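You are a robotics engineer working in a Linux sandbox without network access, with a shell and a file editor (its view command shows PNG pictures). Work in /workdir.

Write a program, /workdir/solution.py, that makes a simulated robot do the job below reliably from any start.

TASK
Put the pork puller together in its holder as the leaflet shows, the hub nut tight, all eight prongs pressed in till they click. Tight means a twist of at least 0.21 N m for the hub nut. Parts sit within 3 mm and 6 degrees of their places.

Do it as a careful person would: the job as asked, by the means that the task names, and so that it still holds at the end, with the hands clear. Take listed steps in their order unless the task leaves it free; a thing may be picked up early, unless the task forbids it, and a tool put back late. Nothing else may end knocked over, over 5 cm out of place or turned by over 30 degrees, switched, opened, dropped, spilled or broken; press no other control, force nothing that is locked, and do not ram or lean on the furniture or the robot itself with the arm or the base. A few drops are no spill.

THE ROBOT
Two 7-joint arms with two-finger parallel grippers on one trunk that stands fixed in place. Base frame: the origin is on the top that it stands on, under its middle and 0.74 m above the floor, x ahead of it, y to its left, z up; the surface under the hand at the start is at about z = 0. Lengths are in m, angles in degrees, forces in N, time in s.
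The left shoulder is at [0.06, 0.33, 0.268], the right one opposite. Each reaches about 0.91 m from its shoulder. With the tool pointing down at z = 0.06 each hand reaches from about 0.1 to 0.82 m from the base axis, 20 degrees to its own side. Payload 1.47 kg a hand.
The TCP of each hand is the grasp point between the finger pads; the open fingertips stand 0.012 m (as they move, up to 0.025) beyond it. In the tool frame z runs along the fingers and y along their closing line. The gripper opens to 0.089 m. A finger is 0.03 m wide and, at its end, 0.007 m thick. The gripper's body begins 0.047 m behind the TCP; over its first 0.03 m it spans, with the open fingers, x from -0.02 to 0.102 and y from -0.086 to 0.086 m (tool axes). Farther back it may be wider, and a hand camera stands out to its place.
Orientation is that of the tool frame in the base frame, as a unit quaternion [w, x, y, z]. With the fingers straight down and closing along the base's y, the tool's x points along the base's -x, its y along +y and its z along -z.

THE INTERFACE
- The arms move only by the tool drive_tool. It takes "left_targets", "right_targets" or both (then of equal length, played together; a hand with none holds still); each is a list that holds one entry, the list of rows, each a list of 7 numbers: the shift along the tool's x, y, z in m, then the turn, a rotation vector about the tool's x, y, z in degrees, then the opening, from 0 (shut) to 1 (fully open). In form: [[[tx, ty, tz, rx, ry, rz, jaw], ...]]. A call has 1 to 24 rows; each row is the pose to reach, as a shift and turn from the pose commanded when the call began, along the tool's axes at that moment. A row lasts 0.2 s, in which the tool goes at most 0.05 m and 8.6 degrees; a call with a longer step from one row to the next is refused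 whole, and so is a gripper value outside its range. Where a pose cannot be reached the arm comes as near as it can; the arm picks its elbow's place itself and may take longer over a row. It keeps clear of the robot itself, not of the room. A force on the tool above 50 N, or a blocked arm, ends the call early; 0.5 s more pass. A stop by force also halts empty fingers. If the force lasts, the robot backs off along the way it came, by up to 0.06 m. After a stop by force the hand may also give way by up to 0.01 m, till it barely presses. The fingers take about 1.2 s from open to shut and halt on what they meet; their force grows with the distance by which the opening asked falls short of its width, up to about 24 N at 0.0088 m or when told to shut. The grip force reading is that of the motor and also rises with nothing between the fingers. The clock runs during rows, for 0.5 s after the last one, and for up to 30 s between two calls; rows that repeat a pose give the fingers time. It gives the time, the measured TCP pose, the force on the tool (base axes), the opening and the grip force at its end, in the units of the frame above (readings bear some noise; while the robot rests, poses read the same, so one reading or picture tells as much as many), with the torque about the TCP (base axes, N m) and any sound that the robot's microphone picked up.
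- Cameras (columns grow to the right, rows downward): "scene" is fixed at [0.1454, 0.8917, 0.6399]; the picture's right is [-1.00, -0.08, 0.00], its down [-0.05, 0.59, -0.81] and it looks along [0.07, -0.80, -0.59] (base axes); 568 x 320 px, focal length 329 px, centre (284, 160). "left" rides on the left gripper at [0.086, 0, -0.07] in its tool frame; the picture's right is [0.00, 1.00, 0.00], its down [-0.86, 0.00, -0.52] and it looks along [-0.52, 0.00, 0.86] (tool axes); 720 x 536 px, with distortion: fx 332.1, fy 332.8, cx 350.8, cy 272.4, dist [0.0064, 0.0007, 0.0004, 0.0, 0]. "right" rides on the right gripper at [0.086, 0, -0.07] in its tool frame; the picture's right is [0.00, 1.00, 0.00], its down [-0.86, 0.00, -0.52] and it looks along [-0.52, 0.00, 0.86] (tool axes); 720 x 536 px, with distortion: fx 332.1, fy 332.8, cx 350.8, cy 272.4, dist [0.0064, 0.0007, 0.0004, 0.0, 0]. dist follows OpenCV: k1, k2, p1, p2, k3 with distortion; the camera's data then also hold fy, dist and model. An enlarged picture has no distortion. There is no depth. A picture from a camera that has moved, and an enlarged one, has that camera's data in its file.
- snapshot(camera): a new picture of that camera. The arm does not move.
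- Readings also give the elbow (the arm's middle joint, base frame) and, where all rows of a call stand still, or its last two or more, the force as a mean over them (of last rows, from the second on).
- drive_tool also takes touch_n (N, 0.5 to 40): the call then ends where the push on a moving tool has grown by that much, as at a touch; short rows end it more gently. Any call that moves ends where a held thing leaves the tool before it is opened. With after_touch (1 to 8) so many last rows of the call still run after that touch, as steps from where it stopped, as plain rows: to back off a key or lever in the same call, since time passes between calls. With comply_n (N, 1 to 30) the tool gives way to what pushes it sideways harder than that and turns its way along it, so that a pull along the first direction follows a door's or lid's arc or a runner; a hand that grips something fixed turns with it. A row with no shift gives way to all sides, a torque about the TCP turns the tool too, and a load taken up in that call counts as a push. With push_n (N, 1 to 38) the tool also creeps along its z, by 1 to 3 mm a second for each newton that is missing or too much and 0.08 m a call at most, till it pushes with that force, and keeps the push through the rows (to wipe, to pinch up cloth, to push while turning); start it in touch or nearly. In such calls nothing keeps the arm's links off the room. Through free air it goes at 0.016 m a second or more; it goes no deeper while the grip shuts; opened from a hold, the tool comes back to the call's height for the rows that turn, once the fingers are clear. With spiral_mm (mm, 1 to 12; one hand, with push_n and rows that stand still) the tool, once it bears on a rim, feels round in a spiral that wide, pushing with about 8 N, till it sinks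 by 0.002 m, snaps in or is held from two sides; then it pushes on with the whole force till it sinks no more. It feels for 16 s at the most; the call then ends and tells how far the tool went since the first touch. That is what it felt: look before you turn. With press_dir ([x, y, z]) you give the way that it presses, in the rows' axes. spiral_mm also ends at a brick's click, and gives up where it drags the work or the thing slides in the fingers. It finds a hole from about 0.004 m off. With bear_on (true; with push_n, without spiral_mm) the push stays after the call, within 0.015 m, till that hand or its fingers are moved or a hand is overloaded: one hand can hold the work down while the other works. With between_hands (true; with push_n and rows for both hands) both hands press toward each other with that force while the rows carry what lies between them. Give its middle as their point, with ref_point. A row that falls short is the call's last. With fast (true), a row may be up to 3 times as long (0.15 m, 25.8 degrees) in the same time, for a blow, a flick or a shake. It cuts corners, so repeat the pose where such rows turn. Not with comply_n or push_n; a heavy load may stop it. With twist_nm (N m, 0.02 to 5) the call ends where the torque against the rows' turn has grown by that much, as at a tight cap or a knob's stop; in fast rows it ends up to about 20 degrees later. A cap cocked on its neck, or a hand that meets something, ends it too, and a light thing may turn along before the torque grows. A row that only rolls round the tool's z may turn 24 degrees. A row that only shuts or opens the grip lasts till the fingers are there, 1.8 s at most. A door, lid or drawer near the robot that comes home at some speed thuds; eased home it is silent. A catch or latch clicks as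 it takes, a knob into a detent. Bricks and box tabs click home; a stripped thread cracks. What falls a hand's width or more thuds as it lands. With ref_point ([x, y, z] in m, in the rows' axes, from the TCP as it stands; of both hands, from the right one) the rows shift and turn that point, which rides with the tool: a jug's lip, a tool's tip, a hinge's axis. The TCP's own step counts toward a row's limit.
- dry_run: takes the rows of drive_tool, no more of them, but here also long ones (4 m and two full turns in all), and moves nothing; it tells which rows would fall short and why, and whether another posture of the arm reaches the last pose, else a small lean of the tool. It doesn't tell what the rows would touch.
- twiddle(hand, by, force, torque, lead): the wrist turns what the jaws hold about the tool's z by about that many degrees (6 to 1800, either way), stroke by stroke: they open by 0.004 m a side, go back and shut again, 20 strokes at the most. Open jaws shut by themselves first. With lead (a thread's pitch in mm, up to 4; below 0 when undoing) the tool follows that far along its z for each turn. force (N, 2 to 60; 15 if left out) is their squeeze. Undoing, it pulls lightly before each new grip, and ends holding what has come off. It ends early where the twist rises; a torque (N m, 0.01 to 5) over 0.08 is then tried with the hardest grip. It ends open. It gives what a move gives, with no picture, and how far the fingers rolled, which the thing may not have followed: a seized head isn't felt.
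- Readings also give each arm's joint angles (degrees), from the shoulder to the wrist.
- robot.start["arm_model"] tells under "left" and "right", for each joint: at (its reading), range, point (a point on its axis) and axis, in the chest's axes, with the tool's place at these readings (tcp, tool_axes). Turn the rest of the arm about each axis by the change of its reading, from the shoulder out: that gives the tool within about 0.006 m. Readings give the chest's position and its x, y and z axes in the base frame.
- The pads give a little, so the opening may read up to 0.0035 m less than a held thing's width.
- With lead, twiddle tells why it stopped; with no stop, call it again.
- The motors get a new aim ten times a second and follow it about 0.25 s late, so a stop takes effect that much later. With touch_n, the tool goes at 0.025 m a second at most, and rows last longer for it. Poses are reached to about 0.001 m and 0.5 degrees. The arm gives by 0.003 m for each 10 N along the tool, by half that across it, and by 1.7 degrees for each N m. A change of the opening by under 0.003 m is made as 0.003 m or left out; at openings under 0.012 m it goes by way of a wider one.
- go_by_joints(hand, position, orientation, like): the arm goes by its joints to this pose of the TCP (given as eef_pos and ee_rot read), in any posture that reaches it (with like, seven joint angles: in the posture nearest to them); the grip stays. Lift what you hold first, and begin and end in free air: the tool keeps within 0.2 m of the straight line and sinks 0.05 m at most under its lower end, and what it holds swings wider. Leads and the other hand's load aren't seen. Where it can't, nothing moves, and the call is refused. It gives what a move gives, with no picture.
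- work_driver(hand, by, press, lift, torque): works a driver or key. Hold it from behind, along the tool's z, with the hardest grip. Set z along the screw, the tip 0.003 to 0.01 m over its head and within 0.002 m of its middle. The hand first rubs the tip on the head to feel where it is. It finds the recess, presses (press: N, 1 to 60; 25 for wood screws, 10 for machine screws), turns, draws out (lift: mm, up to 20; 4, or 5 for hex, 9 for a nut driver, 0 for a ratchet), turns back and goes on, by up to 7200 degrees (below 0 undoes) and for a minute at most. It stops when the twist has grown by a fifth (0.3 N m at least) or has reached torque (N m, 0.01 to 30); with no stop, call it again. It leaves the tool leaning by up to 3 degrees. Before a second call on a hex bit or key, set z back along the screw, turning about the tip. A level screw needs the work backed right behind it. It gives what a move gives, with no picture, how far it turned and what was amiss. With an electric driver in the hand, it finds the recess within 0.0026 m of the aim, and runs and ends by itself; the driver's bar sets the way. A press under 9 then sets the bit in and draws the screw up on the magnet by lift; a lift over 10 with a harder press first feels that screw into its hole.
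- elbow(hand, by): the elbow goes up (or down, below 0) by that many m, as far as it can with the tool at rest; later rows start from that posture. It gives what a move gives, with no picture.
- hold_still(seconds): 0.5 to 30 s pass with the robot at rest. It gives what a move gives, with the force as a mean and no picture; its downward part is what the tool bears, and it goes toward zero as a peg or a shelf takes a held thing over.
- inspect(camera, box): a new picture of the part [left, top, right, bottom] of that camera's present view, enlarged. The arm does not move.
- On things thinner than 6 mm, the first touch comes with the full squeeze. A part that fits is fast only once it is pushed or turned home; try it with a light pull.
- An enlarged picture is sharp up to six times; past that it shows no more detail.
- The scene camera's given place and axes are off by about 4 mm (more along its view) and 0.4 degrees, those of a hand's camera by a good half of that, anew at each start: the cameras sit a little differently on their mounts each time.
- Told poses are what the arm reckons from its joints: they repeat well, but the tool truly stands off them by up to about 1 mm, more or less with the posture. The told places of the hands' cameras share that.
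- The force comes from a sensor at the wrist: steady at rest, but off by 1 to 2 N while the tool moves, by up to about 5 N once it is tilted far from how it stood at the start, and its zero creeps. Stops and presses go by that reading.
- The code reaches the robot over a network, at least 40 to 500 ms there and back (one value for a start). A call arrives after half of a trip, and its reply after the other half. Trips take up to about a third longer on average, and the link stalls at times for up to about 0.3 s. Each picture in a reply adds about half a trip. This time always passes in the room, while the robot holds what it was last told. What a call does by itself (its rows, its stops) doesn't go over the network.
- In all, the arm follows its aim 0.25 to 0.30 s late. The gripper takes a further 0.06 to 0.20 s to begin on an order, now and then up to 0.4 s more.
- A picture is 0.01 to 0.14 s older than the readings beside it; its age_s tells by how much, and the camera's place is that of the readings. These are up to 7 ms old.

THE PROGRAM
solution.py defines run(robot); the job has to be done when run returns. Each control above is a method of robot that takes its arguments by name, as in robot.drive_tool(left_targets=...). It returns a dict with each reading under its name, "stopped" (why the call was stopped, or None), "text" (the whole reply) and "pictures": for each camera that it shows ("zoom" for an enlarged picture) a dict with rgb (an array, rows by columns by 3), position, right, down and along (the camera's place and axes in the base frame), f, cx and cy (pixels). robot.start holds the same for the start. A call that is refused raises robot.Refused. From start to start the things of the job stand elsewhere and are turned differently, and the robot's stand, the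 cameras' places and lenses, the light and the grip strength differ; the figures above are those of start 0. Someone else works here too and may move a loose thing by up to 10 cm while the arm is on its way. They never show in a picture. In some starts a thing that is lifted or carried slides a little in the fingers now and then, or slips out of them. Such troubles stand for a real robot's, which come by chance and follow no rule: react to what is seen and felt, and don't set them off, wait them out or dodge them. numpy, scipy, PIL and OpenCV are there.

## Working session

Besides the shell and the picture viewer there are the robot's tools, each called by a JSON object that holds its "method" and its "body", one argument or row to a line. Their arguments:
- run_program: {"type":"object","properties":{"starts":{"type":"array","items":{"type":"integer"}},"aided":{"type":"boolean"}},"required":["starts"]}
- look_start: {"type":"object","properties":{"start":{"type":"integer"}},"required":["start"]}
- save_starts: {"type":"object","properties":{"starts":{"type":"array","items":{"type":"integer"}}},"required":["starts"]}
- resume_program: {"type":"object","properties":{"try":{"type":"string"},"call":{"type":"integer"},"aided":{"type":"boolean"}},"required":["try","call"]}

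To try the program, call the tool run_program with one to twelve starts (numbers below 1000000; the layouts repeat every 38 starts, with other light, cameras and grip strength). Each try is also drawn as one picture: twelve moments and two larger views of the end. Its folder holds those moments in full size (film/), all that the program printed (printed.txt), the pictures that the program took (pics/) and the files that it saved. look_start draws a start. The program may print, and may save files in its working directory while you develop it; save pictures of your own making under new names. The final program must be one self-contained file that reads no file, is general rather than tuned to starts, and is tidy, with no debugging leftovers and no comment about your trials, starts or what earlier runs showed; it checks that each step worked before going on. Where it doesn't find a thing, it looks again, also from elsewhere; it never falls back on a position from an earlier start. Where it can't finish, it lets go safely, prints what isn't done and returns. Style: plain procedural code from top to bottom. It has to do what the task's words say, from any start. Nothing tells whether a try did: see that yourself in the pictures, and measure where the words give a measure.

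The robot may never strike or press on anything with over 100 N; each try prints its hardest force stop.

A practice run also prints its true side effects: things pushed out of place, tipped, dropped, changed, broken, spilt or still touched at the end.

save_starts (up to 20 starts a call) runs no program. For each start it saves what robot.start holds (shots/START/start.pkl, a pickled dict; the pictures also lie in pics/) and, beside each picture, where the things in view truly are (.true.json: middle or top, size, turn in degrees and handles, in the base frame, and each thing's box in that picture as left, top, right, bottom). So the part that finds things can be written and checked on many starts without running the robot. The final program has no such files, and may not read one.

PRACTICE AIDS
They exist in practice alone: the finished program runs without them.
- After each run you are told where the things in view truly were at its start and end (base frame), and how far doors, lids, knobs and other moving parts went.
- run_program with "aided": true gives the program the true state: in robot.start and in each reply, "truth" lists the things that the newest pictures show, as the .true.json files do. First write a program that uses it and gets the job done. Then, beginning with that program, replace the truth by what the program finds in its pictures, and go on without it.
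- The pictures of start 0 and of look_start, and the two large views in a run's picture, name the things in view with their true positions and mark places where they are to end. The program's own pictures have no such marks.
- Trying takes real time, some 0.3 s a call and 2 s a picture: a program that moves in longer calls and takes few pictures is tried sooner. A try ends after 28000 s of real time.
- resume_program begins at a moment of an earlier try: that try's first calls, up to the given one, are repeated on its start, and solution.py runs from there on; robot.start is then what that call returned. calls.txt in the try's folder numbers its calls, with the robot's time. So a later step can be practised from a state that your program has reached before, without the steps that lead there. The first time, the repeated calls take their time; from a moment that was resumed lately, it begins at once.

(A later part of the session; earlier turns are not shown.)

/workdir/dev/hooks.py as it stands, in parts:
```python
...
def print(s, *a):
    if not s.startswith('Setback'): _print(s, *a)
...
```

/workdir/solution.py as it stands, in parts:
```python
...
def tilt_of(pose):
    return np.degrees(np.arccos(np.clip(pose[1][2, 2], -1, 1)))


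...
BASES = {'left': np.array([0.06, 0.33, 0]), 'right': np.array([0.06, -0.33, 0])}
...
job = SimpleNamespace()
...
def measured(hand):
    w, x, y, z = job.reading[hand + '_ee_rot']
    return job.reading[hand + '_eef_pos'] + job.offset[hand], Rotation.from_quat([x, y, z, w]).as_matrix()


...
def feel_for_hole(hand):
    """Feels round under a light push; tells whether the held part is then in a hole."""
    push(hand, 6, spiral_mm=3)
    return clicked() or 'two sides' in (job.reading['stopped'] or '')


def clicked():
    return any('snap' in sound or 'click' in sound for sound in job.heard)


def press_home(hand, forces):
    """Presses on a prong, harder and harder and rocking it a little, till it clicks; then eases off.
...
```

View /tmp/s421.png

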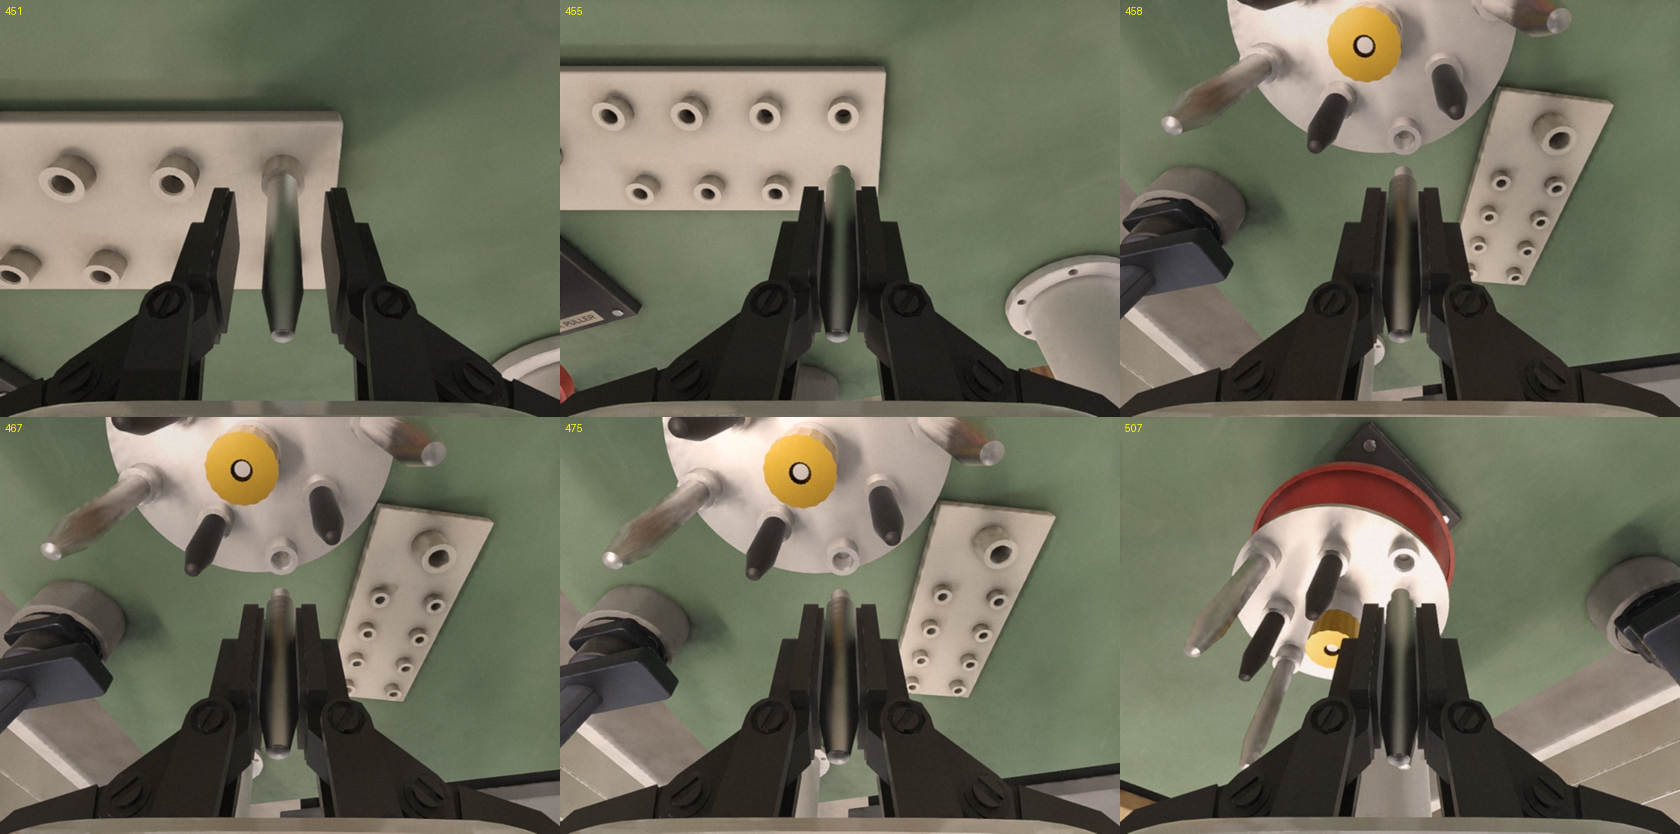

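View /tmp/s442.png

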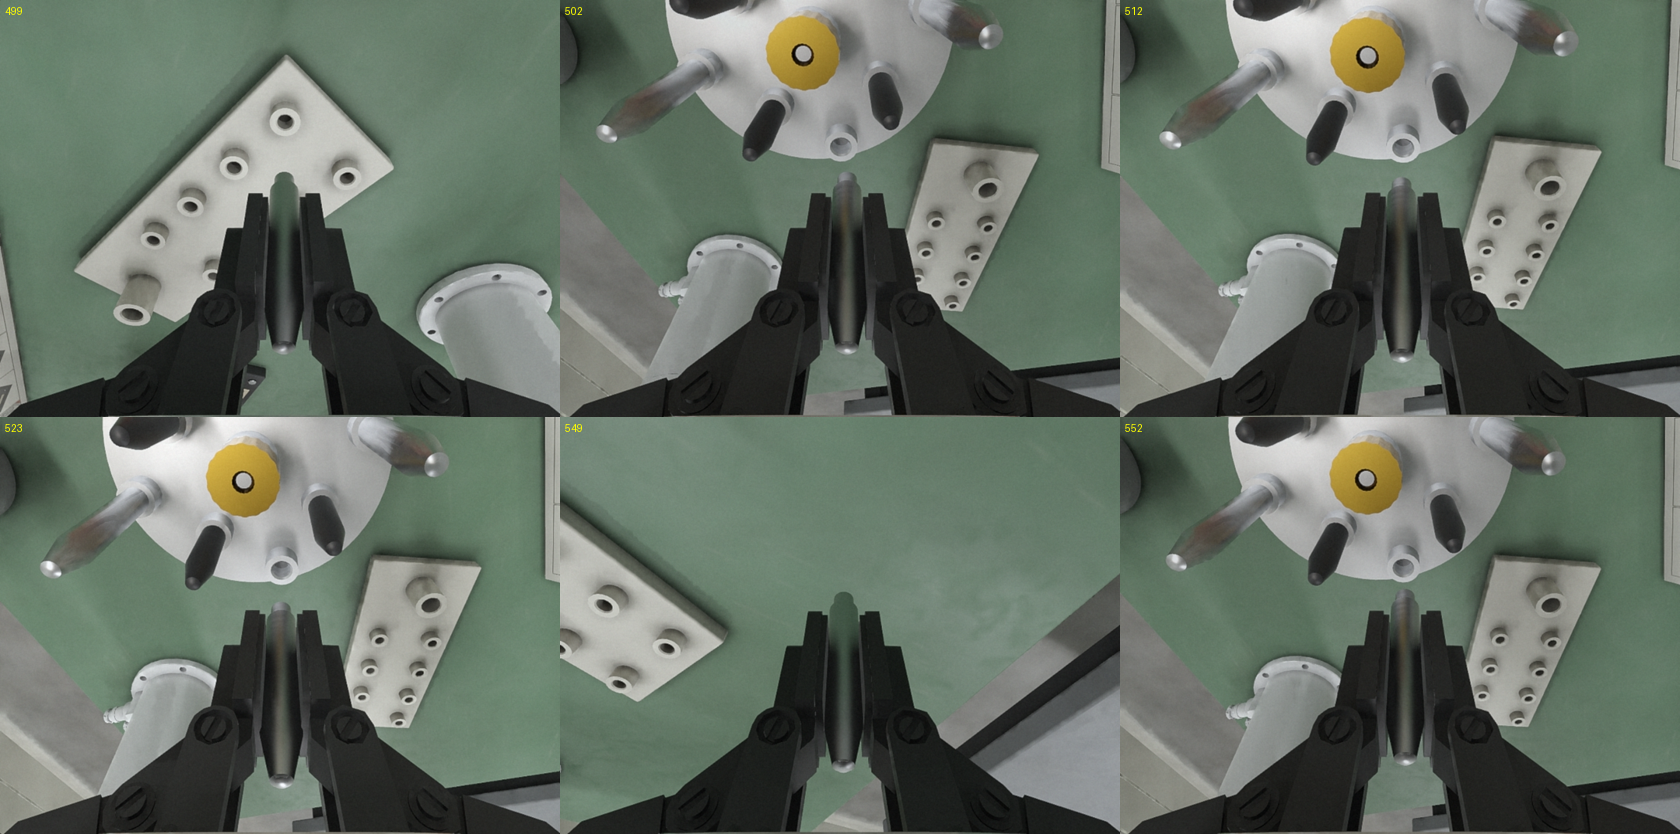

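```bash
cd /workdir && cp /tmp/solution_053.py solution.py && cat >> solution.py <<'EOF'


def run(robot):
    job.robot, job.reading, job.heard, job.held = robot, robot.start, [], None
    job.offset = {hand: np.zeros(3) for hand in BASES}
    hand = min(BASES, key=opening_of)
    job.hand = hand
    job.jaw = {h: 0 if h == hand else 1 for h in BASES}
    job.aim = {h: measured(h) for h in BASES}
    global note_reply
    old = note_reply
    def show(r):
        print(round(r['time_s'], 1), np.round(np.array(r[hand + '_eef_pos']) * 1e3, 1), r[hand + '_ft_force'], r[hand + '_opening'], r[hand + '_grip_force'], '|', r['stopped'],
              [l for l in r['text'].split('\n') if l.startswith('heard')])
    def note_reply(r):
        show(r); old(r)
    show(robot.start)
    print('tilt', 180 - tilt_of(measured(hand)))
    press_home(hand, [15])
    print('feel', feel_for_hole(hand))
    if not clicked():
        press_home(hand, [18, 22])
    print('clicked', clicked())
EOF
```

```text
(no output)
```

{"method": "resume_program", "body": {
  "try": "053_start421",
  "call": 417
}}

```text
start 421: the program ran to its end; ended at 806 s after 8 calls; force stops 0; side effects: pl prong is still touched; picture: runs/054_start421/film.png
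truly, at the start (base frame, m): drive shaft middle [0.392, 0.004, 0.092], turned -113.0 degrees; splash guard middle [0.276, 0.343, 0.011], turned -90.0 degrees; spacer sleeve middle [0.392, 0.36, 0.018], turned -156.0 degrees; prong disc middle [0.146, 0.59, 0.012], turned -132.0 degrees; hub nut middle [0.406, 0.128, 0.009], turned -59.0 degrees; long prong middle [0.395, -0.067, 0.054], turned -113.0 degrees; long prong middle [0.377, -0.112, 0.054], turned -113.0 degrees; long prong middle [0.358, -0.156, 0.054], turned -113.0 degrees; long prong middle [0.34, -0.2, 0.054], turned -113.0 degrees; short prong middle [0.34, -0.044, 0.043], turned -113.0 degrees; short prong middle [0.321, -0.089, 0.043], turned -113.0 degrees; drying rack middle [0.353, -0.09, 0.022], turned -113.0 degrees; leaflet middle [0.612, 0.233, 0.133], turned -88.0 degrees
truly, at the end (base frame, m): drive shaft middle [0.27, 0.15, 0.094], turned -90.0 degrees; splash guard middle [0.27, 0.15, 0.085], turned -90.0 degrees; spacer sleeve middle [0.27, 0.149, 0.114], turned -157.0 degrees; prong disc middle [0.271, 0.149, 0.144], turned 90.0 degrees; hub nut middle [0.27, 0.149, 0.165], turned -76.0 degrees; long prong middle [0.327, 0.149, 0.177], turned -45.0 degrees; long prong middle [0.27, 0.205, 0.177], turned -45.0 degrees; long prong middle [0.215, 0.149, 0.177], turned -134.0 degrees; long prong middle [0.271, 0.093, 0.177], turned -12.0 degrees; short prong middle [0.298, 0.177, 0.166], turned 13.0 degrees; short prong middle [0.243, 0.177, 0.166], turned -135.0 degrees; short prong middle [0.243, 0.122, 0.166], turned -45.0 degrees; short prong middle [0.298, 0.122, 0.166], turned -134.0 degrees; drying rack middle [0.352, -0.09, 0.022], turned -112.0 degrees; leaflet middle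 [0.612, 0.233, 0.133], turned -88.0 degrees
772.2 [271.5  96.3 195.5] [1.0, -1.9, 0.3] 0.0125 28.1 | stopped in row 1 (right hand): the force on the tool changed by as much as was asked; the commanded pose now lies on the row's line, as far along as the tool got []
tilt 0.9448775448781532
773.9 [272.2  94.6 192.9] [0.8, -5.0, 12.4] 0.0125 28.4 | None []
778.1 [272.7  94.4 192.2] [0.9, -5.8, 15.0] 0.0125 28.0 | None []
779.8 [272.   96.  193.5] [1.0, -1.3, 2.1] 0.0125 28.0 | None []
796.6 [272.6  96.  193.5] [0.5, -2.0, 3.4] 0.0125 28.1 | None []
feel False
798.2 [273.5  94.7 191.9] [0.5, -6.4, 16.5] 0.0125 28.2 | None []
802.5 [273.7  94.6 186.5] [0.2, -5.7, 16.9] 0.0125 27.7 | None []
804.1 [272.8  94.  179.3] [-0.3, -4.9, 15.1] 0.0125 27.9 | None ['heard: snap']
805.8 [272.2  96.2 179.9] [1.1, -1.8, 1.2] 0.0125 27.3 | None []
clicked True
```

```bash
cd /workdir && cp /tmp/solution_053.py solution.py && cmp solution.py runs/053_start421/solution.py && echo restored; python3 - <<'EOF'
import glob,re
for d in sorted(glob.glob('runs/045_*')+glob.glob('runs/051_*')+glob.glob('runs/053_*')):
    L=[l.split() for l in open(d+'/calls.txt') if re.match(r'\d+ [\d.]+ s',l)]
    t=[float(l[1]) for l in L]
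    long=[L[i][0] for i in range(1,len(L)) if L[i][3]=='drive_tool' and 16<t[i]-t[i-1]<18]
    print(d, long, [l.strip() for l in open(d+'/printed.txt') if 'Setback' in l])
EOF
grep -h -o "two sides" runs/04*/log.txt runs/03*/log.txt 2>/dev/null | wc -l; grep -l "does not go in" runs/*/log.txt runs/*/printed.txt 2>/dev/null | head -30
```

```text
restored
runs/045_start306 [] []
runs/045_start310 ['434', '440', '444'] []
runs/045_start312 [] []
runs/045_start313 ['306'] []
runs/045_start315 [] []
runs/045_start317 ['236', '260'] []
runs/045_start318 ['341'] ['Setback: the nut slipped out of the fingers']
runs/045_start319 [] ['Setback: the shaft slipped out of the fingers', 'Setback: the shaft needs another grip', 'Setback: the shaft is not where it was', 'Setback: the nut slipped out of the fingers']
runs/045_start322 [] []
runs/045_start323 [] []
runs/045_start324 [] []
runs/045_start327 [] []
runs/051_start380 [] []
runs/051_start381 [] ['Setback: the short prong 1 slipped out of the fingers', 'Setback: the short prong 1 slipped out of the fingers', 'Setback: the long prong 1 slipped out of the fingers']
runs/051_start384 ['482'] ['Setback: the nut is not where it was']
runs/051_start385 [] []
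runs/051_start387 [] []
runs/051_start390 ['301', '433'] ['Setback: the guard is not where it was']
runs/051_start392 [] []
runs/051_start397 [] []
runs/051_start401 [] []
runs/051_start408 [] []
runs/051_start409 [] ['Setback: the sleeve slipped out of the fingers']
runs/051_start416 [] []
runs/053_start421 ['421', '429', '438'] ['Setback: the long prong 4 does not go in']
runs/053_start434 [] []
runs/053_start440 [] []
runs/053_start442 ['464', '474', '482'] ['Setback: the guard is not where it was', 'Setback: the long prong 4 does not go in']
runs/053_start443 [] ['Setback: the disc is not where it was']
runs/053_start444 [] []
runs/053_start445 ['369'] []
runs/053_start448 [] []
runs/053_start449 [] []
runs/053_start450 [] ['Setback: the nut is not where it was']
runs/053_start451 [] ['Setback: the disc slipped out of the fingers']
runs/053_start452 [] []
79
runs/016_start6/log.txt
runs/018_start6/log.txt
runs/032_start29/log.txt
runs/033_start38/log.txt
runs/033_start59/log.txt
runs/037_start161/log.txt
runs/037_start182/log.txt
runs/044_start293/log.txt
runs/046_start1051/log.txt
runs/016_start6/printed.txt
runs/018_start6/printed.txt
runs/032_start29/printed.txt
runs/033_start38/printed.txt
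runs/033_start59/printed.txt
runs/037_start161/printed.txt
runs/037_start182/printed.txt
runs/053_start421/printed.txt
runs/053_start442/printed.txt
```

View /workdir/runs/053_start451/film.png

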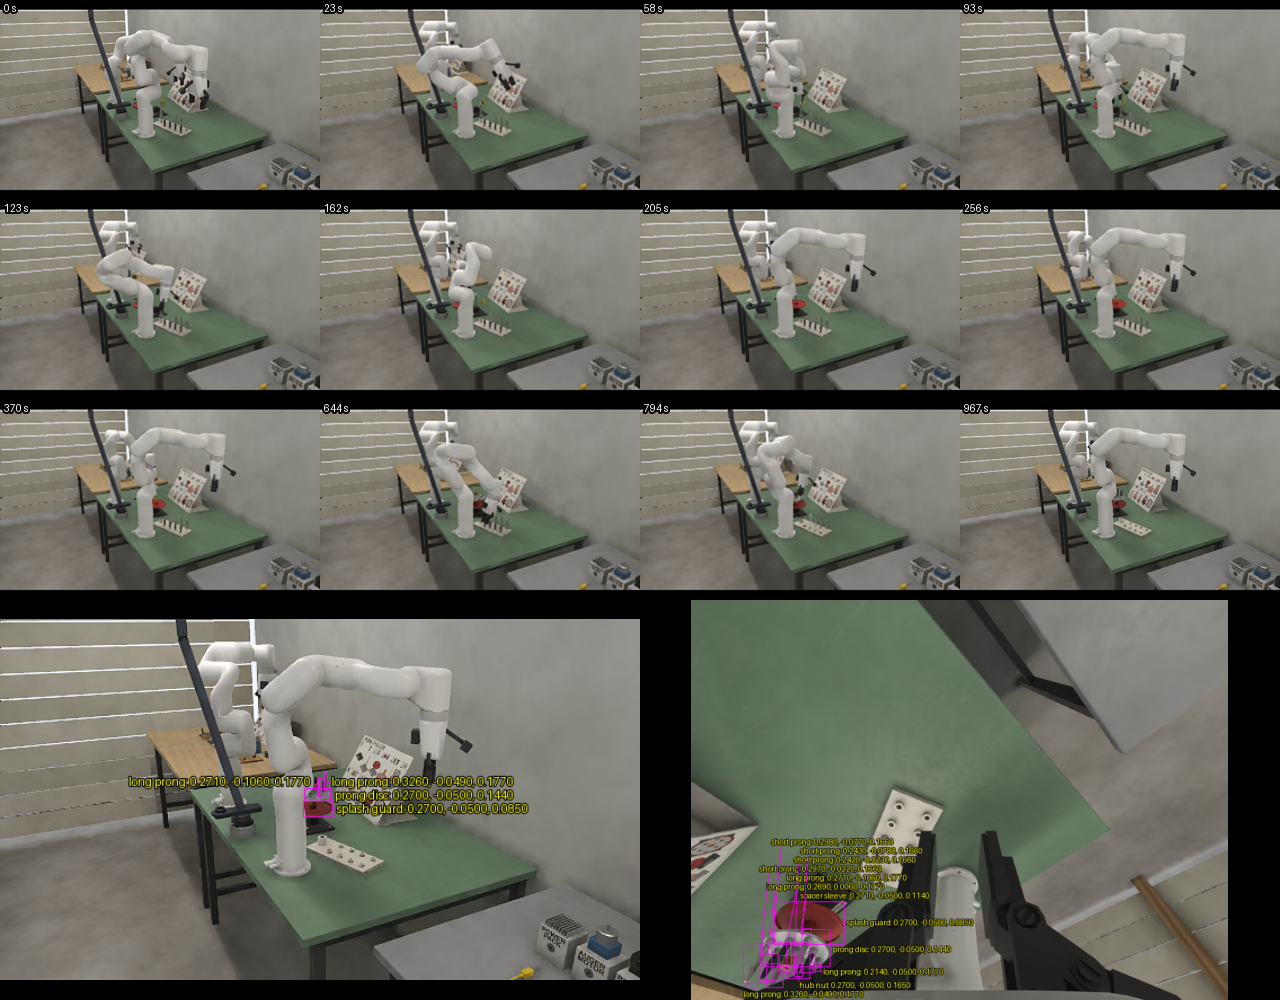

